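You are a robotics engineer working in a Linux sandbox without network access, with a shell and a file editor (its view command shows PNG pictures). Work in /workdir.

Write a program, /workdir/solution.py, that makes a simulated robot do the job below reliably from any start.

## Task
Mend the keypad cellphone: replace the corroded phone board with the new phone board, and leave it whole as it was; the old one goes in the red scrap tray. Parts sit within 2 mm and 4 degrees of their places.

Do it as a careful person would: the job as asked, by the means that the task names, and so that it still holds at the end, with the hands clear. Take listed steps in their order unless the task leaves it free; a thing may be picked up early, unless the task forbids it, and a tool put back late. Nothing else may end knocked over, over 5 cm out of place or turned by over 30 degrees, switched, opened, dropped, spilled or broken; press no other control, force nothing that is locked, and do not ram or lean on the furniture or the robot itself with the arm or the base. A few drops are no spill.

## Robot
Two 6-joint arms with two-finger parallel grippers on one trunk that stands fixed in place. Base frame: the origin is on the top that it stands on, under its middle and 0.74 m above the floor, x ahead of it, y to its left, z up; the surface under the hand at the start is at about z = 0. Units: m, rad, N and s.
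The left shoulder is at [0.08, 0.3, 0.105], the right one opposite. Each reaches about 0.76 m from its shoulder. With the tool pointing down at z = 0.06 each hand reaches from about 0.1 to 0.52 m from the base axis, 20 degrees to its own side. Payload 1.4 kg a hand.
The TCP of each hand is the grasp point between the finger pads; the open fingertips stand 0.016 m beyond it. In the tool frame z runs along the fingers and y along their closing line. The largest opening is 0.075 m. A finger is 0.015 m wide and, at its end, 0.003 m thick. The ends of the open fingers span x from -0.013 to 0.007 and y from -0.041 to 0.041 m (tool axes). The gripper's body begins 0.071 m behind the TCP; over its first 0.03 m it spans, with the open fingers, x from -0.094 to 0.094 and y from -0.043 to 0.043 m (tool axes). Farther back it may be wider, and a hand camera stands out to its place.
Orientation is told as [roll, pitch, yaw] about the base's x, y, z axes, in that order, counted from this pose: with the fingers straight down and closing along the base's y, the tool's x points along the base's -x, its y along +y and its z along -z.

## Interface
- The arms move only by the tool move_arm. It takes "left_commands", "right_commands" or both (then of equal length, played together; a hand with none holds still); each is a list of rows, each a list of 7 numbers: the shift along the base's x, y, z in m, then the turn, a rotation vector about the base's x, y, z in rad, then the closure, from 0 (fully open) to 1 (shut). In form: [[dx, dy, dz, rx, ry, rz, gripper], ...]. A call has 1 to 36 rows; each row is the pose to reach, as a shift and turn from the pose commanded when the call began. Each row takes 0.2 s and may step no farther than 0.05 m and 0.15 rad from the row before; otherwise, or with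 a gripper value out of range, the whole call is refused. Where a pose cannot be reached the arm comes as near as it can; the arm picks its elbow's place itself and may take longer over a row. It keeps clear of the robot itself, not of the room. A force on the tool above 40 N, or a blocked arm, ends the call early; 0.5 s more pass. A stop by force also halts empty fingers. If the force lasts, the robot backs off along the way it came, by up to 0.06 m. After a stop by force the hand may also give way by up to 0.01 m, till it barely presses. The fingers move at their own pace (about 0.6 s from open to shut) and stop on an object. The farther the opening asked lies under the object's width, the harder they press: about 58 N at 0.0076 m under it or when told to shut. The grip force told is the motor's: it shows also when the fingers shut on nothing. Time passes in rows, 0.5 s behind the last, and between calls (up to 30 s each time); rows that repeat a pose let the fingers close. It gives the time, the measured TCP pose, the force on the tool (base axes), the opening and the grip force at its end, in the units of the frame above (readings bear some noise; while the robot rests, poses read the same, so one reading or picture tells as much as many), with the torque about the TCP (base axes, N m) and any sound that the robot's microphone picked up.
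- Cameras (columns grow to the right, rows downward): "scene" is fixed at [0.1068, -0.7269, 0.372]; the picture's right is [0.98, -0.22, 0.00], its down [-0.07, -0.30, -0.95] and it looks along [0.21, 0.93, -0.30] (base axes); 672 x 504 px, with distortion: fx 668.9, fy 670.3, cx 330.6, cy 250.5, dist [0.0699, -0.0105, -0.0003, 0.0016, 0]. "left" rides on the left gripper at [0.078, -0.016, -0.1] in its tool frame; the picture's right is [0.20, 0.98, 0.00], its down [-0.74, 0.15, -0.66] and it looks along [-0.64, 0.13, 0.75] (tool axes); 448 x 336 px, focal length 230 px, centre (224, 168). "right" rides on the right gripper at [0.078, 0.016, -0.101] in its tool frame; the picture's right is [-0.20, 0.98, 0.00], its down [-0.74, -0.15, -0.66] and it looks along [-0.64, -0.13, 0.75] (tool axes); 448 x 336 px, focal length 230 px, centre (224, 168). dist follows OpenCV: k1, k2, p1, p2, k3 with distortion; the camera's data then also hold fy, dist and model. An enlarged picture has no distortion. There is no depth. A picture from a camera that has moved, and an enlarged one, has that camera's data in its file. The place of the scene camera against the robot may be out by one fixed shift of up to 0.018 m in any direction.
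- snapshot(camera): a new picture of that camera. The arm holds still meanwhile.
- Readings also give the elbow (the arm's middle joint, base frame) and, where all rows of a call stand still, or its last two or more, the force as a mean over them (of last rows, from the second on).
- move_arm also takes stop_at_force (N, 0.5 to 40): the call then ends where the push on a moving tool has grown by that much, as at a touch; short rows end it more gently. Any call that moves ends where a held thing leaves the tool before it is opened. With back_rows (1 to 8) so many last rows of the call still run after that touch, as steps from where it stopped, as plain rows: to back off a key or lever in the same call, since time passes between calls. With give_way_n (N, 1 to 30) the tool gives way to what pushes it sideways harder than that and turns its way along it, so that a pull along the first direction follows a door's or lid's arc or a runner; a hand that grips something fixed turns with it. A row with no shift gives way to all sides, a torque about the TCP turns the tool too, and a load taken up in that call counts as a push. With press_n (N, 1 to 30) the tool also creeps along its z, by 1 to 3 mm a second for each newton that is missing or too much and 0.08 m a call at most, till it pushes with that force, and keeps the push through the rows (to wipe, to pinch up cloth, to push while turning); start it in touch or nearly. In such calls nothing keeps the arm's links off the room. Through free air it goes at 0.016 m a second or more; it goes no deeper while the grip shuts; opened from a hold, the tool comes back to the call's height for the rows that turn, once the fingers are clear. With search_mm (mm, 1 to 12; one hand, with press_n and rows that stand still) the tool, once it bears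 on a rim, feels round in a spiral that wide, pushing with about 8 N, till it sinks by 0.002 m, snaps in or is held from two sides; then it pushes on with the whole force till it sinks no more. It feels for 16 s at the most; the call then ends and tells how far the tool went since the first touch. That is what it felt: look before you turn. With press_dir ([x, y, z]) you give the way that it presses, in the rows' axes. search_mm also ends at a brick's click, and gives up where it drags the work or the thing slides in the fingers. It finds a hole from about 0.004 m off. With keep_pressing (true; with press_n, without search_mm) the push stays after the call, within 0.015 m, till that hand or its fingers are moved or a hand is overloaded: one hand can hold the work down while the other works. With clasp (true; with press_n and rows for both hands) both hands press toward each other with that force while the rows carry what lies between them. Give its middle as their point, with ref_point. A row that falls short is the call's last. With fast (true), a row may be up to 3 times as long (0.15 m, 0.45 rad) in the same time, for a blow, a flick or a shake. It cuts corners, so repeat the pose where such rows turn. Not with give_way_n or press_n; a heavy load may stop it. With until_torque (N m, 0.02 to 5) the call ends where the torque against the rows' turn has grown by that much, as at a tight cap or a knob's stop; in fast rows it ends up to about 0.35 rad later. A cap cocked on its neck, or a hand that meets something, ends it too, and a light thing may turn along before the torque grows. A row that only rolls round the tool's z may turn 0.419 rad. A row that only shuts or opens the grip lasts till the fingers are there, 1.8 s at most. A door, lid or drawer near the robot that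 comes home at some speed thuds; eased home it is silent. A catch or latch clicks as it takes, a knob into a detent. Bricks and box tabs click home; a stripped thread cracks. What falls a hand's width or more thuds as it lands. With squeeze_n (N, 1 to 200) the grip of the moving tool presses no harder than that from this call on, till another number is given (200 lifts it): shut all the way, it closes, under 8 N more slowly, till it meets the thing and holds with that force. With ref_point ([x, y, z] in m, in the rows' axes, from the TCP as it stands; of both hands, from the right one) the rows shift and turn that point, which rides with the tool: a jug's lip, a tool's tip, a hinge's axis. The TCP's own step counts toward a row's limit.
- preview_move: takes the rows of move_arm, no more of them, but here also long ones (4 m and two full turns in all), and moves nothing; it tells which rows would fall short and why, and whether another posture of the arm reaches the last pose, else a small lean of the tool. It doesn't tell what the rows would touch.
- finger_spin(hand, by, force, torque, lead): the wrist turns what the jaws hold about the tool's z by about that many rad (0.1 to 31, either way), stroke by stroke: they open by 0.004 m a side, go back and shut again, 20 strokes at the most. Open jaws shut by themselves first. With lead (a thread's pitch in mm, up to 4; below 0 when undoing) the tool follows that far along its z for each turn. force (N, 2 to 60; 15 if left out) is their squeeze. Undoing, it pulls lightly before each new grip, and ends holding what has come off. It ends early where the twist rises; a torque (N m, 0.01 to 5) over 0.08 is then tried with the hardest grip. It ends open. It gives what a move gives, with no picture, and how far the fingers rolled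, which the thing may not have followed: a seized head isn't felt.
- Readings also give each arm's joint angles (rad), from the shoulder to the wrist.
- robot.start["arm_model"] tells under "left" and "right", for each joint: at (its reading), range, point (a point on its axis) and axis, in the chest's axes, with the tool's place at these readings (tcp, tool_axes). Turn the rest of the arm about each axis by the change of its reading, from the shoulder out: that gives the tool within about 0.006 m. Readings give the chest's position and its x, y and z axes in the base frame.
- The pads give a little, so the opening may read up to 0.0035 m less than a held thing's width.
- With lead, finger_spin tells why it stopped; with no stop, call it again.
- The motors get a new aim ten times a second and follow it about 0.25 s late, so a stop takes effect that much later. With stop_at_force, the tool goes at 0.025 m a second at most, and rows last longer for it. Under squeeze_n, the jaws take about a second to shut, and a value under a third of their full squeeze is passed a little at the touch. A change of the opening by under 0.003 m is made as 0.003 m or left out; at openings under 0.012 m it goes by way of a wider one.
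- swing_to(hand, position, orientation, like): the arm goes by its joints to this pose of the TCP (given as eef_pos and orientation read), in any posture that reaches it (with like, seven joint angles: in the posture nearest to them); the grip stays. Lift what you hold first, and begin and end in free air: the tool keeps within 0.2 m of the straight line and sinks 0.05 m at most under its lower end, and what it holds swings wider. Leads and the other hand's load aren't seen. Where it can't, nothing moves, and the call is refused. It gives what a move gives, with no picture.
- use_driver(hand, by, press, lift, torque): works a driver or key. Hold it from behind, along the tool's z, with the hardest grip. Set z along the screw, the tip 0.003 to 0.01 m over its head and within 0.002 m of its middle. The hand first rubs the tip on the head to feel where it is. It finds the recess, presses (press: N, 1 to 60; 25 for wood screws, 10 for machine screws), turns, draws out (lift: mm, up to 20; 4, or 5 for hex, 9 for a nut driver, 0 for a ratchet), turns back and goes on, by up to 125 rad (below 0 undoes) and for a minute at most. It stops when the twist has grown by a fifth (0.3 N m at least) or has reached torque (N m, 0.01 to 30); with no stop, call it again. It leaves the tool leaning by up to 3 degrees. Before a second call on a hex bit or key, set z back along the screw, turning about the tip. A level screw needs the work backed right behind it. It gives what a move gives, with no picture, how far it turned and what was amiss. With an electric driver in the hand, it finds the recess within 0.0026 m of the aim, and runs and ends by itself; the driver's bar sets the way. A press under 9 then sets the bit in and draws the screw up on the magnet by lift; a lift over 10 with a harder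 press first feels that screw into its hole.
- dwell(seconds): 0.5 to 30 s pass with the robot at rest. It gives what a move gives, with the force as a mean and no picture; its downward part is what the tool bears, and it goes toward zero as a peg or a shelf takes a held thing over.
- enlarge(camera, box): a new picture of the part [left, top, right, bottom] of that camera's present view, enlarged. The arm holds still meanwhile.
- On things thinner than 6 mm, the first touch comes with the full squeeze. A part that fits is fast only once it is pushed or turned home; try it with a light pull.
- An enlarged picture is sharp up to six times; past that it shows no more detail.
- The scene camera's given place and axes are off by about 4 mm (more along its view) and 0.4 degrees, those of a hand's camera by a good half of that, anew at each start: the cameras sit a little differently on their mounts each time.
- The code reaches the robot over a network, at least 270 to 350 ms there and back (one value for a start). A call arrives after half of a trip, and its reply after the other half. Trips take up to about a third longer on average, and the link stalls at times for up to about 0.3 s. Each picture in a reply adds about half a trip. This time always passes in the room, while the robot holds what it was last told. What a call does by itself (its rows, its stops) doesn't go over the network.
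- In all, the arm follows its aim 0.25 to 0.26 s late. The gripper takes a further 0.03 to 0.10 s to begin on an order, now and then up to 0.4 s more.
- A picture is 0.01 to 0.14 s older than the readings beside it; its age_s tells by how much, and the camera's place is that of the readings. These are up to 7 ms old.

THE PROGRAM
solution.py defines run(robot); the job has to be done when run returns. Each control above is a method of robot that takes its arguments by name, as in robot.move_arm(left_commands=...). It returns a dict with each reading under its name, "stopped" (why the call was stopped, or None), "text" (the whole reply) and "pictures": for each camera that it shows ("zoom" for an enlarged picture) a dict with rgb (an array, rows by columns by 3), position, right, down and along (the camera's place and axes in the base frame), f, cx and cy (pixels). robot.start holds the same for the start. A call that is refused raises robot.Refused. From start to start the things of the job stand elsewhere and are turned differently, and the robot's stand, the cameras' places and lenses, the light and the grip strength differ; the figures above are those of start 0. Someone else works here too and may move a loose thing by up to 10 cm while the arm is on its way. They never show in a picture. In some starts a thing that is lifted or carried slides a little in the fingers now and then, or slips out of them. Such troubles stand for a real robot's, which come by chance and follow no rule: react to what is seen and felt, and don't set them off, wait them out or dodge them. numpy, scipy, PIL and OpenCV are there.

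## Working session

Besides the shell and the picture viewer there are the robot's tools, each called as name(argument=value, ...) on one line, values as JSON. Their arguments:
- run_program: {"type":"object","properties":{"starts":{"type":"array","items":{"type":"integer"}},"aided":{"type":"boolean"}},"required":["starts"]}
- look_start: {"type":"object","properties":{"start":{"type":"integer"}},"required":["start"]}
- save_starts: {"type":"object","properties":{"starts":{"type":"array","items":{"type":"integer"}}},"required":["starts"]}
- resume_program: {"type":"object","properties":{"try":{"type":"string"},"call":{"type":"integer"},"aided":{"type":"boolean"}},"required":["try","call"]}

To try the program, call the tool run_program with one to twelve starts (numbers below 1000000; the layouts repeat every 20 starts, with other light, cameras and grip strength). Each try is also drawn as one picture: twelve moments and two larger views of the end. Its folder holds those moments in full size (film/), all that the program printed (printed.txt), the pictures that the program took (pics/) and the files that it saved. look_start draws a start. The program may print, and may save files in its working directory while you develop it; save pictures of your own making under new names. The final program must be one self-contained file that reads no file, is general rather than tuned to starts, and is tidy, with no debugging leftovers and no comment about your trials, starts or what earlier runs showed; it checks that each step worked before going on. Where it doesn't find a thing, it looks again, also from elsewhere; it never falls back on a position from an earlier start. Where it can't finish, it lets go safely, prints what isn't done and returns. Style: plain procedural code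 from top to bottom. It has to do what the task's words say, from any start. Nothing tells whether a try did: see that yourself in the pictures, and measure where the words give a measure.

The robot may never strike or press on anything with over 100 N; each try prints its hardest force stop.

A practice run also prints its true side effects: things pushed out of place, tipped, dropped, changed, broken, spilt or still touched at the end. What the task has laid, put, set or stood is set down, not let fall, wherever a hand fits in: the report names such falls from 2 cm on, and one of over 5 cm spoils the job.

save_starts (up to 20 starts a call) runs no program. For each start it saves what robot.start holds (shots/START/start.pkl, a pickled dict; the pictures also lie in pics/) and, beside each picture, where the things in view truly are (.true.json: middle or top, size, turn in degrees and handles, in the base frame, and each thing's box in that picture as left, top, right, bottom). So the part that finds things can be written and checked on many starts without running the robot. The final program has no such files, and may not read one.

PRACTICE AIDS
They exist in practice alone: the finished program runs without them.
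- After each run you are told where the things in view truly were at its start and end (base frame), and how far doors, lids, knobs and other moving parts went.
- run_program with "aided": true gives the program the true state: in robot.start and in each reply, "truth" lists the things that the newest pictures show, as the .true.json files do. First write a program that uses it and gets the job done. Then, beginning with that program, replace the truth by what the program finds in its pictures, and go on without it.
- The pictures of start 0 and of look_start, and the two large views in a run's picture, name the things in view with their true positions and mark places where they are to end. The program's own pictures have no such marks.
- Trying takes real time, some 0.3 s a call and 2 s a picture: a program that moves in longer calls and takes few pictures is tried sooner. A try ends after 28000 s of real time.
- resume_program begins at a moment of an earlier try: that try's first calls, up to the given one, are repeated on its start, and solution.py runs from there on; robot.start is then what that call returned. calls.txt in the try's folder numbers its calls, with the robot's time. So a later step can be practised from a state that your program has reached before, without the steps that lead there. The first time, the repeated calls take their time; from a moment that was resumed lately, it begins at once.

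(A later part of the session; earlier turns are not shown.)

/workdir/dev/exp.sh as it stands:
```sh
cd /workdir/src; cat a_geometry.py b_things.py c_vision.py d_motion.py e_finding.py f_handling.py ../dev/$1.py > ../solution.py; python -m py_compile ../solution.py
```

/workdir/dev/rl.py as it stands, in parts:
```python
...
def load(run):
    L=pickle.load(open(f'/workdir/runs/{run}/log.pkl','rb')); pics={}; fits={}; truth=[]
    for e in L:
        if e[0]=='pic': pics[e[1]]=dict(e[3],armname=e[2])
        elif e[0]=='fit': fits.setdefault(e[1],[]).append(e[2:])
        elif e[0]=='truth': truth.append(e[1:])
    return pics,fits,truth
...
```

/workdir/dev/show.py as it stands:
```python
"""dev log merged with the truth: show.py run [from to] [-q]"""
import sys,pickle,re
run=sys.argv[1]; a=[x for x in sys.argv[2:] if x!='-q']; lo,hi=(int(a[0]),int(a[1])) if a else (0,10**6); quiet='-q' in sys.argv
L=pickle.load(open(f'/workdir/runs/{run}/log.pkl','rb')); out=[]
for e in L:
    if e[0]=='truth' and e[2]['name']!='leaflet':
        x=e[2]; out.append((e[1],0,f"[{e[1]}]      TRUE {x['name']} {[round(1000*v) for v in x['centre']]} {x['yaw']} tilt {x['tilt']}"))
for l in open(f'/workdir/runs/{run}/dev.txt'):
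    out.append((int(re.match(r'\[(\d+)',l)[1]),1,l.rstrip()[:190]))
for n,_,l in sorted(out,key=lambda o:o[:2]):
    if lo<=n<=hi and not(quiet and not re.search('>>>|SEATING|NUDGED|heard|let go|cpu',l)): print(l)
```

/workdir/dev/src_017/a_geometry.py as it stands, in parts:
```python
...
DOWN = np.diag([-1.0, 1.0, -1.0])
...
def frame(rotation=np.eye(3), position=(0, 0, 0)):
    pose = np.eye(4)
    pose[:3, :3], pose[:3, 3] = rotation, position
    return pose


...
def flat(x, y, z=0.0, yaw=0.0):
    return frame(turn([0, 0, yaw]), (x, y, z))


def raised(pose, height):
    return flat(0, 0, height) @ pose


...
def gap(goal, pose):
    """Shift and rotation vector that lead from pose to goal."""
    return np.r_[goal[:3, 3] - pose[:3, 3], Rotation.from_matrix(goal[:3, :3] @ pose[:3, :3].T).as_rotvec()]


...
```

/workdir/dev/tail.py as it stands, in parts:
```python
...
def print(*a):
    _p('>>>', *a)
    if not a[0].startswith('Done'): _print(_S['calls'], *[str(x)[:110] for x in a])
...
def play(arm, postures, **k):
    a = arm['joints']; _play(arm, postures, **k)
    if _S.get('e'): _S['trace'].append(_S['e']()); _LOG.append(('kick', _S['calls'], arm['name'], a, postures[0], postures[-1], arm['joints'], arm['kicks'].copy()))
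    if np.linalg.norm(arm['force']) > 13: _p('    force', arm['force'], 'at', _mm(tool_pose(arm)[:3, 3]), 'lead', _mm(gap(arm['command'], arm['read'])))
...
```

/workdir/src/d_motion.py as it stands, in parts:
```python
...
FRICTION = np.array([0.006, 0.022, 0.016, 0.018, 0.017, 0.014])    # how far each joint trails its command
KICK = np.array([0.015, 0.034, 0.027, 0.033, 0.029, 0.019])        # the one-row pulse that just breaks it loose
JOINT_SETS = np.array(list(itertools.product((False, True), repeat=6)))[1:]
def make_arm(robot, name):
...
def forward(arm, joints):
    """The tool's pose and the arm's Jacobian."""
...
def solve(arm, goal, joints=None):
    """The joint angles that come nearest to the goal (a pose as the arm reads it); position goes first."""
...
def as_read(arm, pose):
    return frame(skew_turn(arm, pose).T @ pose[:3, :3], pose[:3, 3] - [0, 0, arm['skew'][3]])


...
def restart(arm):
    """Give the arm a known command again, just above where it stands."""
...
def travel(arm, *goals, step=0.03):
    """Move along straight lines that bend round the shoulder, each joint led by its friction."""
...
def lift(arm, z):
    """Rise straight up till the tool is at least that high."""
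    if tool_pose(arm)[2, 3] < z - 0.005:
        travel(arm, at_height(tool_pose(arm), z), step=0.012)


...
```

```bash
cd /workdir; cat > dev/k6.py <<'E'
import pickle,sys,numpy as np
f=lambda v:' '.join('%6.1f'%(1000*x) if abs(x)>5e-5 else '     .' for x in v)
for run in sys.argv[1:]:
    L=pickle.load(open(f'/workdir/runs/{run}/log.pkl','rb')); last=None
    for x,y,up,n,dq,e,g in L:
        if (x,y,up,n)!=last: print(x,y,up,n,'dq',f(dq)); last=(x,y,up,n)
        print('     ',f(e[1:4]),'|',f(g[:3]))
E
python dev/k6.py 021_start30 > /tmp/a; python dev/k6.py 021_start22 | cut -c1-60 > /tmp/b; paste /tmp/a /tmp/b
```

```text
0.375 0.0 0.012 1 dq      .   -7.9   61.9  -54.0      .      .	0.375 0.0 0.012 1 dq      .   -7.9   61.8  -53.9      .     
        -0.9    4.0    8.8 |   -1.7    2.5   -0.2	         0.3   15.0    1.0 |   -3.0    2.1   -3.4
        -1.1    0.9    7.8 |   -1.4    1.5    0.5	         0.3   -8.3    7.6 |      .      .    1.9
         1.7    4.3    3.6 |   -1.1    1.6   -1.5	        -0.3    4.7    0.8 |   -1.1    0.6   -0.9
         3.0    3.9    0.7 |   -0.5    1.2   -2.1	        -0.4    8.4    2.9 |   -1.9    1.7   -1.6
         1.8   23.8   -5.6 |   -2.8    3.0   -6.1	        -0.6    3.0    4.7 |   -1.2    1.3   -0.3
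         0.4   13.1    6.3 |   -2.9    3.4   -2.8	        -0.4   -0.4    5.7 |   -0.8    1.0    0.4
         1.2    6.0    5.7 |   -1.7    2.2   -1.6	        -0.8   11.8    4.3 |   -2.4    2.7   -2.1
0.375 0.0 0.012 3 dq      .   -7.9   61.9  -54.0      .      .	0.375 0.0 0.012 3 dq      .   -7.9   61.8  -53.9      .     
         1.3   -1.3    5.3 |   -0.8    0.7   -0.1	        -1.1   12.7   -3.9 |   -1.1    1.5   -2.5
         1.5    9.6   -2.1 |   -1.2    1.2   -2.8	        -1.9    3.2    2.4 |   -1.1    0.6    0.1
         1.3    6.1    1.7 |   -1.2    1.4   -1.8	        -0.6    3.9   -2.0 |   -0.3    0.2   -0.7
         0.8  -14.9   11.0 |    0.5   -0.3    3.3	        -0.4   -4.0    3.0 |   -0.4   -0.7    1.1
         9.3    6.3    2.6 |   -1.6    1.9   -5.1	        -1.7    9.8   -1.3 |   -1.7    0.8   -1.5
         9.1   -6.5    7.8 |   -0.6    0.6   -2.1	        -0.8    1.7    2.1 |   -0.6    0.6      .
         8.7   -6.5    6.1 |   -0.2    0.4   -2.0	        -1.2   -4.2    7.3 |   -0.5    0.6    1.6
0.375 0.0 0.007 2 dq      .   -4.0   35.0  -31.0      .      .	0.375 0.0 0.007 2 dq      .   -4.0   35.0  -31.0      .     
         8.9   14.3   -3.3 |   -1.9    2.1   -6.9	        -0.6    6.6   -1.1 |   -0.8    0.9   -1.3
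         9.4    2.6    3.7 |   -1.1    1.6   -4.3	        -1.0   11.7   -0.7 |   -1.6    1.8   -2.2
         9.4   -6.5    7.7 |   -0.2    1.0   -2.2	        -1.3    4.4    1.2 |   -0.7    1.0   -0.4
         8.4   -2.6    4.0 |   -0.4    0.7   -2.8	        -1.8    2.5    0.4 |   -0.6    0.2    0.2
         8.8   13.0   -1.8 |   -1.6    2.5   -6.5	        -1.4    0.8    1.5 |   -0.2    0.5    0.4
         8.4   -3.2    2.7 |   -0.2    0.3   -2.7	        -1.4    4.6   -0.5 |   -0.6    0.6   -0.5
         8.2   -3.9    3.8 |   -0.3    0.3   -2.4	        -1.1   -2.3    2.3 |   -0.2   -0.2    1.0
0.375 0.09 0.012 1 dq      .    4.8   40.4  -45.2      .      .	0.375 0.09 0.012 1 dq      .    4.9   40.3  -45.2      .    
         4.8    2.3    7.4 |   -2.3    1.2   -2.0	         1.0      .    3.8 |   -0.3    1.4   -0.2
         4.6   -9.0   12.2 |   -1.1   -0.4    0.7	         0.4    3.0    5.2 |   -1.5    1.6   -0.6
         4.9   13.1   -1.8 |   -2.8    1.8   -4.7	         0.6   -8.3    7.8 |    0.3      .    1.9
         4.8   -4.8    9.3 |   -1.5   -0.2   -0.4	        -0.2    2.9    5.1 |   -1.4    1.5   -0.4
         5.2   -7.6    6.2 |   -0.3   -1.1      .	         0.1   -5.6    4.8 |    0.4    0.1    1.4
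         5.0  -12.0    9.0 |   -0.3   -2.0    1.1	         0.8    5.1   -1.0 |   -0.9    0.9   -1.4
         5.3   -8.2    9.6 |   -0.9   -0.8    0.2	         0.5   -0.3    1.9 |   -0.2    0.5      .
0.375 0.09 0.012 3 dq      .    4.8   40.4  -45.2      .      .	0.375 0.09 0.012 3 dq      .    4.9   40.3  -45.2      .    
         5.4   -1.0    4.7 |   -0.7    0.9   -1.6	         0.6    9.2   -2.7 |   -1.3    1.4   -2.3
         4.4    0.2    0.5 |   -0.4      .   -1.6	        -0.3    6.8   -0.5 |   -1.2    1.3   -1.4
         4.7   -2.4    5.7 |   -0.6    0.7   -1.0	         0.2    0.1    2.5 |   -0.3    0.7      .
         5.7      .   -1.6 |      .   -0.3   -2.1	         0.5   -6.4    7.8 |    0.2    0.6    1.5
         5.6   -3.9    2.6 |      .   -0.4   -1.1	         1.1    5.0   -1.3 |   -0.9    0.6   -1.5
         4.8   -2.9    7.2 |   -0.6    1.1   -0.9	         0.4   -1.0    3.2 |   -0.7   -0.1    0.2
         5.3   -2.4    3.3 |   -0.4      .   -1.3	         0.5    4.7   -0.2 |   -0.9    0.9   -1.2
0.375 0.09 0.007 2 dq      .    3.1   23.2  -26.3      .      .	0.375 0.09 0.007 2 dq      .    3.1   23.1  -26.2      .    
         5.1   -2.7    5.2 |   -0.4    0.7   -1.1	         0.8    7.1   -2.9 |   -1.0    0.8   -1.9
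         5.1   -3.3    4.6 |   -0.4    0.2   -1.0	         0.9   -4.2    4.7 |    0.2    0.4    0.8
         4.6    7.6   -2.2 |   -1.4    1.0   -3.4	         1.1   -1.2    2.5 |      .    0.6      .
         4.6   -1.3    5.9 |   -0.9    0.9   -1.2	         0.7    3.4   -4.5 |    0.2    0.1   -1.1
         4.8    1.9    2.1 |   -0.6    1.3   -2.1	         0.8    8.4   -3.7 |   -1.0    1.1   -2.2
         4.9    6.3   -1.7 |   -0.6    1.8   -3.2	         1.2   -3.5    3.1 |    0.3    0.2    0.5
         4.7    5.6    0.7 |   -1.0    1.9   -2.9	         1.3   -1.9    0.7 |    0.3      .      .
0.29 0.13 0.012 1 dq      .   10.1   36.7  -46.8      .      .	0.29 0.13 0.012 1 dq      .   10.2   36.6  -46.8      .     
         1.4    3.0    4.2 |   -1.2    1.8   -0.9	        -0.8    2.7    5.9 |   -2.0    1.0   -0.2
        -1.2    2.7    4.5 |   -1.0    1.8   -0.1	         7.3   -4.8    7.1 |   -0.6    0.2   -0.7
         5.0   -2.7    4.8 |   -0.3    0.6   -0.6	         2.7    3.9    2.4 |   -1.8    0.8   -1.5
         5.7  -10.0    8.8 |    0.6   -0.2    0.9	         3.5    3.8   -0.3 |   -1.3    0.4   -1.8
         1.7   -5.5    9.4 |   -0.3    0.7    1.0	         7.3   -5.9   10.0 |   -1.0    0.3   -0.4
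         4.5   -2.0    2.0 |      .    0.2   -0.7	         4.0    1.6    3.9 |   -1.2    1.1   -1.3
         6.5   -4.8    6.3 |   -0.4    0.1   -0.5	         5.7   -4.0    8.6 |   -1.2    0.3   -0.4
0.29 0.13 0.012 3 dq      .   10.1   36.7  -46.8      .      .	0.29 0.13 0.012 3 dq      .   10.2   36.6  -46.8      .     
        -0.4    0.2    1.2 |   -0.2    0.2    0.1	        -4.3    3.1    1.7 |   -0.7    0.9    0.5
        -1.7    4.5    0.6 |   -1.1    0.8   -0.5	         4.4   -2.6    4.2 |   -0.4    0.1   -0.5
        -1.1    3.9    1.6 |   -0.9    1.2   -0.5	         1.7   -1.5    4.9 |   -0.5    0.6      .
         5.9   -6.9    6.7 |    0.4    0.1    0.1	           .    2.7   -1.1 |   -0.6      .   -0.6
        -2.2    2.7    0.3 |   -0.7    0.3      .	         5.5   -1.8    2.9 |   -0.3    0.2   -1.0
         6.8   -8.1    8.7 |   -0.3   -0.6    0.2	         8.6   -4.0    3.8 |    0.2    0.3   -1.3
        -3.2    4.9    0.7 |   -1.0    1.1   -0.2	         2.7   -0.1    3.5 |   -0.8    0.4   -0.6
0.29 0.13 0.007 2 dq      .    6.2   21.1  -27.3      .      .	0.29 0.13 0.007 2 dq      .    6.2   21.1  -27.3      .     
         1.1   -3.2    4.3 |    0.1    0.3    0.5	        -2.1   -1.1    4.3 |   -0.3    0.6    0.9
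         2.0   -2.5    3.1 |    0.1    0.2    0.1	         7.0   -4.0    4.4 |   -0.5   -0.4   -0.9
        -1.8   -2.3    5.0 |   -0.2    0.4    1.1	         6.7   -6.0    3.7 |    0.4   -0.5   -0.4
         4.6   -5.2    3.7 |    1.0    0.4      .	         3.4    5.7   -5.4 |   -0.5    0.3   -2.3
         5.1    4.3    2.7 |   -1.8    1.2   -2.2	        -0.1   -1.3    3.2 |   -0.2    0.3    0.4
         1.4    6.2    0.3 |   -1.5    1.3   -1.7	        -0.1   -0.3    4.2 |   -0.6    0.7    0.2
        -0.3    0.8    3.6 |   -0.8    0.7      .	         3.1   -1.5    3.7 |   -0.4    0.4   -0.4
```

```bash
cd /workdir; cat > dev/e14.py <<'E'

import pickle
LOG = []
BASE = np.array([0.0015, 0.003, 0.008, 0.0015, 0.001, 0.001])
def settle2(arm, goal, V, tolerance=0.0005, tries=12):
    goal = as_read(arm, goal)
    rotation = forward(arm, solve(arm, goal))[0][:3, :3]
    goal = frame(rotation, goal[:3, 3])
    weights = np.array([1, 1, V['wz'], V['wt'], V['wt'], 0.05]); trace = []; pulses = []
    sets = JOINT_SETS[JOINT_SETS[:, 1:4].sum(1) <= V['most']]
    for k in range(tries + 1):
        joints = arm['joints']
        both = np.c_[forward(arm, joints)[1], gap(goal, arm['read'])]; trace.append(both[:, 6].copy())
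        jacobian, error = both[:, :6] * weights[:, None], both[:, 6] * weights
        if k == tries or np.linalg.norm(both[:, 6] * [1, 1, 0.4, 0.01, 0.01, 0.05]) < tolerance:
            return trace, pulses
        steps = np.array([np.linalg.pinv(jacobian * chosen) @ error * chosen for chosen in sets])
        left_over = ((error - steps @ jacobian.T) ** 2).sum(1)
        scatter = (sets * (V['base'] + V['rel'] * np.abs(steps)) ** 2) @ (jacobian ** 2).sum(0)
        step = steps[np.argmin(left_over + scatter)]
        step *= min(1, V['cap'] / np.abs(step).max())
        way, entry = np.sign(step), ((step > 0).astype(int), np.arange(6))
        rest = joints + V['rs'] * step + V['rl'] * way * FRICTION
        brake = [joints - V['brake'] * way * FRICTION] if V['brake'] else []
        play(arm, brake + [joints + way * V['kicks'][entry] + V['gain'] * step] + (brake or [rest]) + [rest])
        gone = (arm['joints'] - joints) * way
        pulses.append((step, V['kicks'][entry].copy(), arm['joints'] - joints))
        change = np.clip(0.8 * (0.85 * np.abs(step) - gone), -0.005, 0.005) + 0.0015 * (gone < 0.0007)
        V['kicks'][entry] += np.abs(way) * change * V['learn']
        V['kicks'] = np.clip(V['kicks'], 0.3 * KICK, KICK + V['room'])
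def body(robot):
    arm = make_arm(robot, 'left'); restart(arm)
    A = dict(wz=0.6, wt=0.025, most=3, base=0.0008, rel=0.2, cap=0.02, rs=0.5, rl=0, brake=0, gain=1.7, learn=1, room=0.025)
    B = dict(A, wz=0.4, wt=0.015, base=BASE, rel=0.3, learn=np.array([1, 1, 0.3, 1, 1, 1]))
    Vs = dict(A=A, B=B, C=dict(B, rs=1, rl=0.3, gain=1.2), D=dict(B, most=1), E=dict(B, brake=0.6, room=0.05, gain=2.2))
    for n, V in Vs.items(): V['kicks'] = np.array([KICK + [0, 0.012, 0, 0, 0, 0], KICK]) * (1.3 if V['brake'] else 1)
    rs = np.random.RandomState(2)
    G = flat(0.375, 0.0, 0.066, -np.pi / 2) @ frame(DOWN)
    lift(arm, 0.09); travel(arm, raised(G, 0.03))
    for k in range(14):
        for n, V in Vs.items():
            goal = flat(*rs.uniform(-0.002, 0.002, 3)) @ G
            travel(arm, raised(G, 0.02), step=0.02); travel(arm, G, step=0.006)
            LOG.append((n, *settle2(arm, goal, V)))
def run(robot):
    try: body(robot)
    finally: pickle.dump(LOG, open('log.pkl', 'wb'))
E
sh dev/exp.sh e14
cat > dev/k7.py <<'E'
import pickle,sys,numpy as np
np.set_printoptions(precision=1, suppress=True, linewidth=220)
L=[e for run in sys.argv[1:] for e in pickle.load(open(f'/workdir/runs/{run}/log.pkl','rb'))]
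for n in sorted({e[0] for e in L}):
    E=[e for e in L if e[0]==n]; N=np.array([len(e[1])-1 for e in E]); T=np.vstack([e[1][1:] for e in E if len(e[1])>1])*1000; F=np.array([e[1][-1] for e in E])*1000
    P=[p for e in E for p in e[2]]; st=np.array([p[0] for p in P]); g=np.array([p[2] for p in P]); on=st!=0
    print(n,len(E),'pulses mean %.1f med %.0f  unconverged %d'%(N.mean(),np.median(N),(N>=12).sum()),'| first',np.sqrt((np.array([e[1][0] for e in E])**2).mean(0))*1000,'| on the way rms',np.sqrt((T**2).mean(0)),'max',np.abs(T[:,:3]).max(0),'| final tilt rms %.0f'%np.sqrt((F[:,3:5]**2).sum(1).mean()))
    print('    n',on.sum(0),'rms on',np.array([np.sqrt(((g-st)[on[:,j],j]**2).mean())*1000 if on[:,j].any() else 0 for j in range(6)]),'off',np.array([np.sqrt(((g)[~on[:,j],j]**2).mean())*1000 for j in range(6)]),'kicks',1000*np.array([np.mean([p[1][j] for p in P if p[0][j]*s>0] or [0]) for s in(-1,1) for j in range(6)]))
E
```

```text
(no output)
```

run_program(starts=[30,22,26], aided=true)

```text
start 30: the program ran to its end; ended at 1301 s after 769 calls; force stops 0; side effects: none; picture: runs/022_start30/film.png
truly, at the start (base frame, m): new phone board middle [0.192, 0.173, 0.007], turned 102.0 degrees; blue back cover middle [0.375, -0.02, 0.028], turned -90.0 degrees; scrap top [0.444, -0.309, 0.004], turned -97.0 degrees; red scrap tray middle [0.444, -0.309, 0.013], turned -97.0 degrees; leaflet middle [0.56, 0.076, 0.133], turned -102.0 degrees
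truly, at the end (base frame, m): new phone board middle [0.192, 0.173, 0.007], turned 102.0 degrees; blue back cover middle [0.375, -0.02, 0.028], turned -90.0 degrees; scrap top [0.444, -0.309, 0.004], turned -97.0 degrees; red scrap tray middle [0.444, -0.309, 0.013], turned -97.0 degrees; leaflet middle [0.56, 0.076, 0.133], turned -102.0 degrees

start 22: the program ran to its end; ended at 1057 s after 645 calls; force stops 0; side effects: none; picture: runs/022_start22/film.png
truly, at the start (base frame, m): new phone board middle [0.318, 0.179, 0.007], turned -8.0 degrees; blue back cover middle [0.375, -0.02, 0.028], turned -90.0 degrees; scrap top [0.388, -0.221, 0.004], turned -99.0 degrees; red scrap tray middle [0.388, -0.221, 0.013], turned -99.0 degrees; leaflet middle [0.608, -0.164, 0.133], turned -93.0 degrees
truly, at the end (base frame, m): new phone board middle [0.318, 0.179, 0.007], turned -8.0 degrees; blue back cover middle [0.375, -0.02, 0.028], turned -90.0 degrees; scrap top [0.388, -0.221, 0.004], turned -99.0 degrees; red scrap tray middle [0.388, -0.221, 0.013], turned -99.0 degrees; leaflet middle [0.608, -0.164, 0.133], turned -93.0 degrees

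start 26: the program ran to its end; ended at 1005 s after 594 calls; force stops 0; side effects: none; picture: runs/022_start26/film.png
truly, at the start (base frame, m): new phone board middle [0.338, 0.173, 0.007], turned -110.0 degrees; blue back cover middle [0.375, -0.02, 0.028], turned -90.0 degrees; scrap top [0.315, -0.221, 0.004], turned -93.0 degrees; red scrap tray middle [0.315, -0.221, 0.013], turned -93.0 degrees; leaflet middle [0.589, -0.021, 0.133], turned -81.0 degrees
truly, at the end (base frame, m): new phone board middle [0.338, 0.173, 0.007], turned -110.0 degrees; blue back cover middle [0.375, -0.02, 0.028], turned -90.0 degrees; scrap top [0.315, -0.221, 0.004], turned -93.0 degrees; red scrap tray middle [0.315, -0.221, 0.013], turned -93.0 degrees; leaflet middle [0.589, -0.021, 0.133], turned -81.0 degrees
```

```bash
cd /workdir; python dev/k7.py 022_start30 022_start22 022_start26
```

```text
A 42 pulses mean 5.7 med 4  unconverged 9 | first [1.6 1.9 3.7 7.8 7.  2.6] | on the way rms [1.3 1.3 2.2 9.8 8.7 1.9] max [ 4.5  4.3 10.3] | final tilt rms 10
    n [  0 115 146 103 188 102] rms on [ 0.   4.1 10.8  4.9  2.2  1.9] off [1.1 0.9 4.6 1.5 0.7 0.6] kicks [ 0.  50.3 40.  27.2 33.2 20.9  0.  36.8 25.4 27.3 32.6 22.1]
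B 42 pulses mean 7.8 med 8  unconverged 20 | first [1.7 2.2 3.3 8.4 7.4 1.6] | on the way rms [0.5 0.5 1.4 8.7 8.4 3.2] max [3.  3.4 6.7] | final tilt rms 11
    n [  0  51   0  99 170 199] rms on [0.  6.  0.  4.5 1.7 1.5] off [0.8 0.6 2.9 0.8 0.6 0.6] kicks [ 0.  52.7  0.  28.4 32.9 23.5  0.  34.8  0.  29.  32.7 23.9]
C 42 pulses mean 7.5 med 8  unconverged 17 | first [1.3 1.7 3.1 6.7 6.3 2.9] | on the way rms [0.5 0.6 1.5 8.1 7.5 2.9] max [2.3 2.2 7.3] | final tilt rms 11
    n [  0  48   0 108 180 171] rms on [0.  5.  0.  4.1 1.9 1.8] off [0.9 0.7 2.6 0.9 1.1 0.9] kicks [ 0.  52.4  0.  26.8 30.4 21.2  0.  40.9  0.  24.8 29.2 22.2]
D 42 pulses mean 7.8 med 12  unconverged 22 | first [1.3 1.3 2.7 6.3 7.2 2. ] | on the way rms [0.6 0.6 1.7 8.4 7.4 3.8] max [4.  3.2 8.3] | final tilt rms 10
    n [  0  51   0  84 175 204] rms on [0.  5.2 0.  4.2 1.6 1.6] off [0.9 0.6 3.3 1.2 0.5 0.6] kicks [ 0.  54.1  0.  30.8 33.5 23.6  0.  36.9  0.  27.9 31.8 24.5]
E 42 pulses mean 8.9 med 10  unconverged 19 | first [1.5 1.6 3.5 7.8 6.9 2.6] | on the way rms [ 0.9  0.9  2.  10.7 10.3  3.3] max [6.1 7.2 8.7] | final tilt rms 14
    n [  0 115   0 150 246 224] rms on [0.  7.6 0.  4.9 2.9 2.2] off [0.9 0.7 4.2 1.2 0.7 0.7] kicks [ 0.  52.2  0.  32.4 34.7 25.2  0.  38.2  0.  32.7 34.6 26.9]
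```

```bash
cd /workdir; cat >> dev/k7.py <<'E'
for n in sorted({e[0] for e in L}):
    E=[e for e in L if e[0]==n]; T=np.array([[e[1][min(k,len(e[1])-1)] for k in range(13)] for e in E])*1000
    h=np.linalg.norm(T[:,:,:2],axis=2); z=np.abs(T[:,:,2])
    print(n,'h50',np.median(h,0),'h90',np.percentile(h,90,axis=0)); print('  z50',np.median(z,0),'z90',np.percentile(z,90,axis=0))
    ok=(h<0.7)&(z<1.5); first=np.where(ok.any(1),ok.argmax(1),13); print('   first ok',np.bincount(first,minlength=14))
E
python dev/k7.py 022_start30 022_start22 022_start26 | tail -15
python - <<'E'
import pickle,numpy as np
np.set_printoptions(precision=1, suppress=True, linewidth=220)
L=[e for run in ('022_start30','022_start22','022_start26') for e in pickle.load(open(f'/workdir/runs/{run}/log.pkl','rb'))]
for j in (1,2,3):
  for s in (-1,1):
    P=[(abs(p[0][j])*1000,(p[1][j]+{'C':1.2}.get(e[0],1.7)*abs(p[0][j]))*1000,p[2][j]*s*1000) for e in L if e[0]!='E' for p in e[2] if p[0][j]*s>0]
    P=np.array(P); print('joint',j,s)
    for a in range(15,90,5):
        m=(P[:,1]>=a)&(P[:,1]<a+5)
        if m.any(): print('   amp',a,np.sort(P[m,2]).round().astype(int).tolist())
E
```

```text
A h50 [2.2 0.8 0.7 0.5 0.4 0.4 0.4 0.4 0.4 0.4 0.3 0.3 0.3] h90 [3.7 1.9 1.7 1.8 2.3 1.3 3.7 2.  2.6 1.  1.  2.  0.6]
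  z50 [1.9 1.  0.7 0.6 0.7 0.5 0.5 0.5 0.5 0.4 0.4 0.4 0.4] z90 [6.5 3.8 2.4 2.  2.2 2.2 3.7 2.6 2.5 1.1 1.1 2.1 1. ]
   first ok [ 1 10 12  4  1  3  0  1  6  0  2  0  2  0]
B h50 [2.4 0.7 0.5 0.4 0.4 0.4 0.4 0.4 0.3 0.4 0.3 0.4 0.4] h90 [4.  1.5 1.1 1.  0.8 0.9 0.7 0.7 0.5 0.5 0.6 0.7 0.6]
  z50 [1.8 1.2 0.8 0.8 0.8 0.8 0.9 0.8 0.9 0.8 0.8 0.8 0.8] z90 [5.9 3.1 2.4 1.6 1.6 1.5 1.5 1.5 1.5 1.4 1.4 1.4 1.4]
   first ok [ 0 13  7  6  5  2  4  2  0  1  2  0  0  0]
C h50 [2.  1.1 0.7 0.5 0.4 0.3 0.3 0.3 0.3 0.3 0.3 0.3 0.3] h90 [3.1 1.9 1.2 1.1 1.1 0.8 0.6 0.6 0.6 0.6 0.5 0.5 0.5]
  z50 [1.2 1.3 0.9 1.  1.  0.9 0.9 0.8 0.8 0.7 0.7 0.7 0.7] z90 [5.3 3.2 2.1 1.8 1.7 1.6 1.6 1.6 1.6 1.5 1.4 1.4 1.4]
   first ok [ 1 11  4 13  4  2  2  0  1  2  1  0  0  1]
D h50 [1.4 0.8 0.5 0.3 0.4 0.4 0.3 0.3 0.4 0.4 0.4 0.3 0.3] h90 [2.7 3.2 1.5 0.8 0.9 0.8 1.1 0.7 0.7 0.7 0.7 0.7 0.6]
  z50 [1.8 1.4 1.3 1.2 1.2 1.1 1.2 1.1 1.1 1.1 1.1 1.1 1.1] z90 [4.3 2.5 2.8 1.9 1.7 1.7 1.7 1.7 1.7 1.6 1.7 1.7 1.7]
   first ok [5 8 4 6 4 2 5 0 0 2 1 2 0 3]
E h50 [1.9 1.1 0.6 0.6 0.5 0.5 0.5 0.4 0.5 0.4 0.3 0.3 0.3] h90 [3.3 2.4 3.1 1.4 2.3 1.6 1.7 1.3 1.2 1.1 0.9 0.7 0.6]
  z50 [1.9 1.5 1.5 1.4 1.3 1.1 1.1 0.8 0.9 0.9 0.8 0.8 0.8] z90 [6.1 3.8 5.1 3.2 2.7 2.5 1.9 1.8 1.8 1.6 1.6 1.6 1.5]
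   first ok [3 7 7 3 1 4 3 2 0 2 4 1 2 3]
joint 1 -1
   amp 35 [-1, 1]
   amp 40 [0, 1, 3]
   amp 45 [-1, 1, 6, 10]
   amp 50 [-1, 0, 0, 0, 1, 1, 1, 1, 1, 1, 5]
   amp 55 [-1, 0, 0, 0, 0, 0, 0, 0, 0, 1, 1, 1, 1, 2, 2, 2, 2, 2, 2, 2, 3, 3, 3, 3, 4, 4, 4, 7, 7, 10, 14]
   amp 60 [-1, 0, 0, 0, 0, 0, 0, 0, 0, 0, 1, 1, 1, 1, 1, 1, 1, 1, 2, 2, 2, 2, 2, 2, 2, 3, 3, 3, 3, 3, 4, 4, 4, 5, 6, 6, 6, 7, 7, 7, 8, 9, 15, 19, 19]
   amp 65 [-2, 0, 0, 0, 0, 1, 1, 1, 1, 1, 1, 1, 2, 2, 3, 3, 4, 4, 4, 4, 4, 5, 6, 6, 7, 7, 8, 8, 8, 8, 9, 9, 11, 14, 15, 15, 18, 19]
   amp 70 [1, 2, 3, 6, 9, 10, 10, 11, 13, 16, 19, 25, 27]
   amp 75 [0, 1, 4, 7, 9, 13, 18, 20, 22, 24, 26]
   amp 80 [7, 16, 25]
   amp 85 [18, 22, 27]
joint 1 1
   amp 30 [-1, -1, 2, 3]
   amp 35 [-1, -1, 0, 0, 0, 0, 0, 1, 1, 2, 2, 2, 4, 17]
   amp 40 [-2, -1, -1, 0, 0, 0, 0, 0, 1, 1, 1, 1, 1, 2, 2, 2, 2, 2, 3, 3, 3, 3, 3, 3, 3, 3, 3, 4, 4, 4, 4, 5, 6, 6, 7, 8, 12, 13]
   amp 45 [-1, 0, 0, 0, 1, 2, 2, 2, 3, 3, 4, 5, 6, 6, 7, 9, 9, 11, 11, 12, 14]
   amp 50 [-1, 0, 1, 1, 2, 3, 4, 5, 5, 9, 10, 12, 13, 15, 21]
   amp 55 [1, 2, 3, 10, 11, 20]
   amp 60 [16, 20]
   amp 70 [31]
joint 2 -1
   amp 25 [3, 9]
   amp 30 [-9, -3, 0, 1]
   amp 35 [-1, -1, 0, 1, 2, 2, 7]
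   amp 40 [-5, -2, -1, 0, 0, 0, 0, 6, 7, 8, 8, 11, 18]
   amp 45 [-16, -14, 0, 0, 1, 4, 4, 5, 12, 15, 23, 24, 27, 27]
   amp 50 [-3, -2, -1, 0, 1, 2, 3, 3, 4, 5, 5, 5, 5, 6, 7, 7, 9, 9, 10, 13, 14, 27]
   amp 55 [-4, 4, 5, 9, 10, 12, 13, 27]
   amp 60 [-4, -2, 0, 1, 2, 5, 9, 9, 10, 10, 12, 18, 22, 34]
   amp 65 [6]
   amp 70 [27]
   amp 75 [-17, -1]
   amp 80 [-10, 14]
   amp 85 [-23, 15]
joint 2 1
   amp 20 [-2, -1, 0, 0, 0, 2]
   amp 25 [-2, -1, 0, 2, 3, 3, 4, 4, 8, 9, 11, 17]
   amp 30 [-2, -1, -1, 5, 6, 8, 10, 10, 10, 10, 12, 14, 19]
   amp 35 [1, 9, 10, 28]
   amp 40 [8, 10, 12, 12, 19, 29]
   amp 45 [-7, -2, 1, 9, 19, 31]
   amp 50 [6]
   amp 55 [-19, 5, 17]
   amp 60 [-2, 22]
   amp 65 [14]
joint 3 -1
   amp 20 [-2, -1, 0, 0, 1, 1, 2, 2, 3, 3, 3, 4]
   amp 25 [-1, -1, 0, 0, 0, 0, 0, 0, 0, 0, 0, 0, 1, 1, 1, 1, 1, 1, 1, 1, 1, 1, 1, 2, 2, 2, 2, 3, 3, 4, 4, 6, 6, 6, 7, 8, 9, 13, 14, 21]
   amp 30 [-2, -1, -1, -1, 0, 0, 0, 0, 0, 0, 0, 0, 1, 1, 1, 1, 1, 1, 1, 1, 1, 1, 1, 2, 2, 2, 2, 2, 2, 2, 3, 3, 3, 3, 3, 3, 4, 4, 4, 4, 4, 4, 4, 4, 5, 5, 5, 5, 5, 5, 6, 6, 6, 6, 6, 7, 7, 8, 8, 8, 9, 10, 10, 11, 11, 11, 12, 12]
   amp 35 [-2, -2, -1, -1, -1, -1, 0, 0, 0, 1, 1, 1, 1, 2, 2, 2, 2, 2, 2, 3, 3, 3, 3, 3, 3, 4, 4, 4, 4, 4, 4, 4, 4, 5, 5, 5, 5, 5, 5, 5, 5, 5, 6, 6, 6, 6, 6, 6, 7, 7, 7, 7, 7, 8, 8, 8, 8, 9, 9, 10, 10, 10, 10, 11, 11, 11, 12, 12, 12, 14, 15, 16]
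   amp 40 [-1, -1, -1, 0, 1, 3, 3, 4, 4, 4, 5, 5, 5, 6, 6, 6, 7, 7, 7, 7, 8, 8, 8, 8, 8, 9, 9, 9, 10, 10, 10, 10, 11, 11, 12, 12, 12, 12, 12, 13, 15]
   amp 45 [0, 0, 3, 3, 4, 5, 5, 6, 7, 8, 9, 10, 10, 10, 11, 11, 12, 15, 16, 16, 24]
   amp 50 [6, 13, 17, 19, 20, 24]
   amp 55 [13, 19, 20]
   amp 60 [17, 18, 19, 22]
   amp 65 [23, 34]
joint 3 1
   amp 20 [-1, -1, 0, 0, 1, 1, 1, 1, 2, 2, 3, 3, 4, 6, 8]
   amp 25 [-2, -1, 0, 0, 0, 1, 1, 1, 1, 1, 1, 2, 2, 3, 3, 3, 4, 4, 6, 7, 7, 8, 11, 13]
   amp 30 [-2, 0, 0, 0, 0, 0, 0, 1, 1, 1, 1, 1, 2, 2, 2, 3, 3, 4, 4, 4, 5, 6, 6, 6, 7, 8, 9, 9, 9, 9, 10, 12, 13]
   amp 35 [-2, -1, 0, 0, 0, 0, 1, 1, 1, 2, 3, 4, 4, 4, 4, 5, 5, 5, 5, 5, 5, 6, 6, 6, 7, 7, 8, 8, 8, 9, 9, 10, 10, 17]
   amp 40 [0, 0, 6, 7, 7, 8, 9, 10, 11, 13, 14, 18, 19]
   amp 45 [4, 12, 18, 21]
   amp 55 [29]
   amp 60 [25]
```

```bash
cd /workdir; cat > solution.py <<'E'
def run(robot):
    print(robot.start['text'])
    for cam in ('left', 'scene'):
        r = robot.snapshot(camera=cam); t = r['truth']; t = t['things'] if isinstance(t, dict) else t
        print([(x['name'], x.get('centre'), x.get('tilt')) for x in t])
E
sed -n 44,52p runs/019_start22/calls.txt
```

```text
44 92.6 s move_arm
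45 93.6 s move_arm
46 94.7 s move_arm
47 95.7 s move_arm
48 96.8 s move_arm
49 99.7 s move_arm
50 100.1 s enlarge
51 103.0 s move_arm
52 104.4 s move_arm
```

resume_program(try="019_start22", call=48, aided=true)

```text
start 22: the program ran to its end; ended at 98 s after 2 calls; force stops 0; side effects: kp cover is still touched; picture: runs/023_start22/film.png
truly, at the start (base frame, m): new phone board middle [0.318, 0.179, 0.007], turned -8.0 degrees; blue back cover middle [0.375, -0.02, 0.028], turned -90.0 degrees; scrap top [0.388, -0.221, 0.004], turned -99.0 degrees; red scrap tray middle [0.388, -0.221, 0.013], turned -99.0 degrees; leaflet middle [0.608, -0.164, 0.133], turned -93.0 degrees
truly, at the end (base frame, m): new phone board middle [0.318, 0.179, 0.007], turned -8.0 degrees; white battery middle [0.375, -0.034, 0.028], turned -90.0 degrees; blue back cover middle [0.375, -0.02, 0.05], turned -90.0 degrees; corroded phone board middle [0.375, -0.02, 0.025], turned -90.0 degrees; scrap top [0.388, -0.221, 0.004], turned -99.0 degrees; red scrap tray middle [0.388, -0.221, 0.013], turned -99.0 degrees; leaflet middle [0.608, -0.164, 0.133], turned -93.0 degrees
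t: 96.8
left_eef_pos: [0.3755, 0.0017, 0.0635]
left_orientation: [-0.068, -0.026, -1.529]
left_wrist_force: [-7.9, 8.2, -3.5]
left_ft_torque: [-0.04, -0.06, 0.0]
left_grip_width: 0.0533
left_grip_force: 53.0
left_joint angles: [0.799, 0.873, 0.0, 0.819, 1.475, 1.503, -0.731]
left_elbow: [0.2151, 0.141, 0.2751]
right_eef_pos: [0.1651, -0.5275, 0.1293]
right_orientation: [0.0, 0.007, -0.609]
right_wrist_force: [-0.7, 1.5, -1.0]
right_ft_torque: [0.01, 0.07, 0.02]
right_grip_width: 0.0749
right_grip_force: 0.1
right_joint angles: [-1.059, 0.072, 0.0, 1.735, 1.34, 1.573, -0.452]
right_elbow: [0.0789, -0.3339, 0.368]
left joints allow a turn about the tool's z of: [1.222, -0.349]
chest position: [-0.0, -0.0, 0.1051]
chest axes: [[1.0, 0.0, 0.0], [0.0, 1.0, 0.0], [0.0, 0.0, 1.0]]
[('new phone board', [0.318, 0.179, 0.007], 0), ('blue back cover', [0.375, -0.02, 0.05], 0), ('corroded phone board', [0.375, -0.02, 0.025], 0), ('scrap', None, None), ('red scrap tray', [0.388, -0.221, 0.013], 0), ('leaflet', [0.608, -0.164, 0.133], 0)]
[('new phone board', [0.318, 0.179, 0.007], 0), ('white battery', [0.375, -0.034, 0.028], 0), ('blue back cover', [0.375, -0.02, 0.05], 0), ('corroded phone board', [0.375, -0.02, 0.025], 0), ('scrap', None, None), ('red scrap tray', [0.388, -0.221, 0.013], 0), ('leaflet', [0.608, -0.164, 0.133], 0)]
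```

resume_program(try="019_start30", call=74, aided=true)

```text
start 30: the program ran to its end; ended at 148 s after 2 calls; force stops 0; side effects: kp cover is still touched; picture: runs/024_start30/film.png
truly, at the start (base frame, m): new phone board middle [0.192, 0.173, 0.007], turned 102.0 degrees; blue back cover middle [0.375, -0.02, 0.028], turned -90.0 degrees; scrap top [0.444, -0.309, 0.004], turned -97.0 degrees; red scrap tray middle [0.444, -0.309, 0.013], turned -97.0 degrees; leaflet middle [0.56, 0.076, 0.133], turned -102.0 degrees
truly, at the end (base frame, m): new phone board middle [0.192, 0.173, 0.007], turned 102.0 degrees; white battery middle [0.375, -0.034, 0.028], turned -90.0 degrees; blue back cover middle [0.376, -0.021, 0.05], turned -90.0 degrees; corroded phone board middle [0.375, -0.02, 0.025], turned -90.0 degrees; scrap top [0.444, -0.309, 0.004], turned -97.0 degrees; leaflet middle [0.56, 0.076, 0.133], turned -102.0 degrees; red scrap tray middle [0.444, -0.309, 0.013], turned -97.0 degrees
t: 146.3
left_eef_pos: [0.3709, -0.023, 0.0718]
left_orientation: [0.082, -0.054, -1.618]
left_wrist_force: [-7.6, 9.2, -2.2]
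left_ft_torque: [-0.04, -0.06, 0.01]
left_grip_width: 0.0532
left_grip_force: 57.4
left_joint angles: [0.88, 0.778, 0.0, 0.951, 1.316, 1.595, -0.737]
left_elbow: [0.1911, 0.1421, 0.2929]
right_eef_pos: [0.1652, -0.5284, 0.1288]
right_orientation: [-0.003, 0.002, -0.609]
right_wrist_force: [-0.2, 0.2, 0.8]
right_ft_torque: [0.0, 0.03, 0.07]
right_grip_width: 0.075
right_grip_force: 0.0
right_joint angles: [-1.059, 0.07, 0.0, 1.74, 1.333, 1.574, -0.45]
right_elbow: [0.079, -0.3331, 0.3679]
left joints allow a turn about the tool's z of: [1.222, -2.793]
chest position: [-0.0, -0.0001, 0.105]
chest axes: [[1.0, 0.0, 0.0], [0.0, 1.0, 0.0], [0.0, 0.0, 1.0]]
[('new phone board', [0.192, 0.173, 0.007], 0), ('blue back cover', [0.376, -0.021, 0.05], 0), ('corroded phone board', [0.375, -0.02, 0.025], 0), ('scrap', None, None), ('leaflet', [0.56, 0.076, 0.133], 0), ('red scrap tray', [0.444, -0.309, 0.013], 0)]
[('new phone board', [0.192, 0.173, 0.007], 0), ('white battery', [0.375, -0.034, 0.028], 0), ('blue back cover', [0.376, -0.021, 0.05], 0), ('corroded phone board', [0.375, -0.02, 0.025], 0), ('scrap', None, None), ('leaflet', [0.56, 0.076, 0.133], 0), ('red scrap tray', [0.444, -0.309, 0.013], 0)]
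```

```bash
cd /workdir; python dev/show.py 019_start27 | grep -n "Done: put the corroded" ; python dev/show.py 019_start27 | sed -n '/Done: put the corroded/,+45p' | cut -c1-230; echo; python dev/show.py 019_start31 | sed -n '/Done: put the corroded/,+40p' | cut -c1-250
```

```text
88:[110 210s] >>> Done: put the corroded board in the scrap tray
[110 210s] >>> Done: put the corroded board in the scrap tray
[112 219s] !! None ["left hand out of reach, approached as far as the arm can: row 16 (row 16: the arm would meet the robot's body; short by 0.01 m and 0.035 rad)"]
[114 220s]     spot new board share 0.94 score 241 at [159.1 214.3   6.7] 2 tilt 0.008
[114 220s]   look left new board [158.5 214.3   0. ] 2.4 skew [63.1 36.2 -6.3]
[121 233s]       settle 9.0 8.0 8.8 10.3 11.4 12.1 12.5 [-0.8 -9.  -8.7] [-116.7 -123.6   80.1]
[122]      TRUE new phone board [183, 130, 7] 3.0 tilt 0
[122 233s]     fit852 share 0.01 n 3 score -125 d [ 1.3 -0.   1.5  0.4 -3.6 -0.4]
[122 233s] >>> Setback: the new board is not where it was.
[126 244s]     spot new board share 0.98 score 251 at [177.8 130.3  -2.6] 3 tilt 0.041
[129 252s]     spot new board share 0.91 score 239 at [176.9 124.1  -0. ] 2 tilt 0.01
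[129 252s]   look left new board [176.9 123.2   0. ] 2.3 skew [59.5 26.8 -6.2]
[136 266s]       settle 7.7 4.4 6.5 5.3 8.2 13.0 10.1 [ 7.5 -6.2 -2.6] [-113.9 -113.4   58.1]
[137 266s]     fit852 share 0.92 n 403 score 237 d [-0.4  1.  -1.1 -2.5  2.4  6.2]
[137 266s]   look left new board [176.6 124.2   0. ] 2.7 skew [62.8 28.1 -5.2]
[144 280s]       settle 8.1 5.4 7.8 8.9 9.3 11.3 12.8 [ 9.1 -8.5 -2.8] [-111.1  -99.5   65. ]
[145]      TRUE new phone board [184, 128, 7] 4.0 tilt 0
[145 280s]     fit852 share 0.91 n 365 score 209 d [ 0.  -1.8 -0.   7.2 -0.  15. ]
[145 280s]   look left new board [176.7 122.3   0. ] 3.5 skew [59.9 21.5 -5.1]
[151 291s]       settle 11.2 12.7 17.1 17.9 18.6 24.5 28.7 [ 20.3 -20.2   1.3] [-149.7 -183.    95.9]
[152 295s] >>> Setback: the new board is not gripped well.
[155]      TRUE new phone board [183, 129, 7] -1.0 tilt 0
[155 300s]     spot new board share 0.97 score 255 at [177.3 122.6   1.9] -1 tilt 0.013
[155 300s]   look left new board [177.1 123.8   0. ] -1.3 skew [62.4 34.3 -7. ]
[162 314s]       settle 7.7 8.1 10.1 11.3 12.8 13.3 13.0 [ 8.3 -8.3 -5.7] [-101.4  -85.2   65.7]
[163 314s]     fit852 share 0.92 n 387 score 230 d [-1.3 -0.  -2.1  8.7  4.5 -2.4]
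[163 314s]   look left new board [176.  123.4   0. ] -1.4 skew [62.3 24.5 -4.9]
[170 329s]       settle 9.4 6.3 7.6 11.2 14.4 15.9 18.2 [ 13.1 -12.6  -1.6] [-110.7  -98.4   70.8]
[171]      TRUE new phone board [185, 125, 7] 0.0 tilt 0
[171 329s]     fit852 share 0.93 n 365 score 203 d [ 1.3 -4.1 -0.1  3.1  1.2 14.6]
[171 329s]   look left new board [177.2 119.3   0. ] -0.6 skew [62.  21.2 -4.9]
[177 339s]       settle 14.4 15.0 15.4 19.3 24.9 30.2 35.8 [ 25.5 -25.    2.1] [-151.  -145.6  113.2]
[178 343s] >>> Setback: the new board is not gripped well.
[181]      TRUE new phone board [183, 123, 7] 2.0 tilt 0
[181 348s]     spot new board share 0.91 score 235 at [176.7 115.9   1.5] 1 tilt 0.006
[181 348s]   look left new board [176.2 116.2   0. ] 1.4 skew [58.8 26.2 -6.1]
[188 362s]       settle 7.8 10.4 13.0 15.4 17.5 16.8 18.0 [ 12.3 -13.1  -1.5] [-97.6 -96.9  69.5]
[189 362s]     fit852 share 0.94 n 408 score 246 d [-0.8  0.8 -0.8 -0.2  2.9  0.1]
[189 362s]   look left new board [175.5 117.    0. ] 1.4 skew [61.5 25.1 -5.3]
[196 376s]       settle 11.2 12.4 12.4 12.6 13.4 14.8 15.9 [ 11.4 -10.8   2.4] [-87.8 -76.1  75.2]
[197]      TRUE new phone board [186, 120, 7] 1.0 tilt 0
[197 376s]     fit852 share 0.92 n 365 score 209 d [  3.3  -2.2  -0.1   2.2   1.5 -10. ]
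[197 376s]   look left new board [178.9 114.9   0. ] 0.8 skew [61.9 22.5 -5.2]
[203 386s]       settle 12.3 13.8 15.5 16.0 15.8 17.8 20.4 [ 14.2 -14.6   0.8] [-167.7 -159.2  105.2]
[204 390s] >>> Setback: the new board is not gripped well.
[207]      TRUE new phone board [184, 124, 7] -6.0 tilt 0
[207 395s]     spot new board share 0.96 score 260 at [177.8 117.4   1. ] -7 tilt 0.009

[151 274s] >>> Done: put the corroded board in the scrap tray
[155 287s]     spot new board share 0.84 score 204 at [241.5 237.2  -2.2] 6 tilt 0.019
[155 287s]   look left new board [243.2 237.6   0. ] 5.6 skew [  0.9 -34.7  -2.7]
[157 293s]       settle 3.3 1.2 [-1.1  0.2  0.3] [-4.2 -9.2 -4.1]
[158]      TRUE new phone board [212, 320, 7] 3.0 tilt 0
[158 293s]     fit852 share 0.00 n 0 score -130 d [0. 0. 0. 0. 0. 0.]
[158 293s] >>> Setback: the new board is not where it was.
[162 303s]     no spot new board
[166 315s]     spot new board share 0.83 score 152 at [214.2 321.2  -4. ] 2 tilt 0.02
[167 320s] !! None ["left hand out of reach, approached as far as the arm can: row 14 (row 14: the arm would meet the robot's body; short by 0.015 m and 0.087 rad)"]
[168 320s]     spot new board share 0.89 score 213 at [210.5 321.3   0.7] 3 tilt 0.019
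[168 320s]   look left new board [211.4 319.7   0. ] 2.8 skew [-16.8 -42.5  -3.6]
[169 323s] !! None ["left hand out of reach, approached as far as the arm can: row 4 (row 4: the arm would meet the robot's body; short by 0.004 m and 0.0 rad)"]
[173 329s] !! None ['left hand out of reach, approached as far as the arm can: row 1 (row 1: joint 4 at its end (1 is at the shoulder); short by 0.004 m and 0.052 rad)']
[174 330s] !! None ['left hand out of reach, approached as far as the arm can: row 1 (row 1: joint 4 at its end (1 is at the shoulder); short by 0.007 m and 0.052 rad)']
[175 331s]       settle 30.3 48.0 64.5 80.8 86.2 86.5 82.9 [  5.9 -28.5  77.6] [ -29.9 -192.9 -448.6]
[176 331s]     fit852 share 0.89 n 359 score 191 d [ -0.1  -2.2  -0.5  -6.    5.5 -10.3]
[176 331s]   look left new board [212.1 318.2   0. ] 2.2 skew [-10.1 -47.2  -3.5]
[178 338s] !! None ["left hand out of reach, approached as far as the arm can: row 5 (row 5: the arm would meet the robot's body; short by 0.005 m and 0.035 rad)"]
[181 341s] !! None ['left hand out of reach, approached as far as the arm can: row 1 (row 1: joint 4 at its end (1 is at the shoulder); short by 0.01 m and 0.035 rad)']
[182 342s] !! None ['left hand out of reach, approached as far as the arm can: row 1 (row 1: joint 4 at its end (1 is at the shoulder); short by 0.007 m and 0.087 rad)']
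[184 345s]       settle 35.9 62.3 89.0 100.6 100.6 95.3 91.8 [  4.2 -21.8  89.1] [ -92.9 -245.6 -461.4]
[185 345s]     fit852 share 0.92 n 293 score 165 d [-0.2  1.1  0.5 -2.5 -1.2  0.4]
[185 345s]   look left new board [211.6 319.5   0. ] 2.2 skew [ -7.7 -45.9  -4. ]
[191 355s]       settle 91.7 88.5 85.1 81.5 78.9 75.4 73.4 [ -1.4 -17.1  71.4] [-144.  -292.7 -453.4]
[192 358s] >>> Setback: the new board is not gripped well.
[193 360s] !! None ["left hand out of reach, approached as far as the arm can: row 6 (row 6: the arm would meet the robot's body; short by 0.004 m and 0.105 rad)"]
[194 360s]     spot new board share 0.89 score 189 at [212.1 321.2   0.4] 3 tilt 0.015
[194 360s]   look left new board [212.  319.7   0. ] 2.8 skew [-22.8 -42.4  -4.3]
[195 364s] !! None ["left hand out of reach, approached as far as the arm can: row 5 (row 5: the arm would meet the robot's body; short by 0.007 m and 0.017 rad)"]
[198 368s] !! None ['left hand out of reach, approached as far as the arm can: row 2 (row 2: joint 4 at its end (1 is at the shoulder); short by 0.018 m and 0.105 rad)']
[201 373s]       settle 29.4 47.9 66.7 68.5 67.4 67.6 65.6 [-24.9 -20.1  57.3] [ -62.2 -357.7 -420.7]
[202 373s]     fit852 share 0.85 n 246 score 128 d [ -0.6  -1.6   0.4 -10.2   3.8  -8.8]
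[202 373s]   look left new board [211.7 319.2   0. ] 2.3 skew [-12.4 -45.5  -5.1]
[204 379s] !! None ["left hand out of reach, approached as far as the arm can: row 3 (row 3: the arm would meet the robot's body; short by 0.005 m and 0.035 rad)"]
[206 382s] !! None ['left hand out of reach, approached as far as the arm can: row 2 (row 2: joint 4 at its end (1 is at the shoulder); short by 0.01 m and 0.052 rad)']
[207 383s] !! None ['left hand out of reach, approached as far as the arm can: row 1 (row 1: joint 4 at its end (1 is at the shoulder); short by 0.008 m and 0.07 rad)']
[208 384s] !! None ["left hand out of reach, approached as far as the arm can: row 2 (row 2: the arm would meet the robot's body; short by 0.003 m and 0.017 rad)"]
[210 387s]       settle 36.1 63.4 80.0 80.7 78.8 73.9 70.2 [-22.7 -24.5  61.8] [-101.  -435.  -446.1]
[211 387s]     fit852 share 0.96 n 264 score 144 d [ -0.1  -0.1   0.1 -10.4   1.4   1.2]
[211 387s]   look left new board [211.7 319.9   0. ] 2.4 skew [ -1.9 -45.8  -5.6]
```

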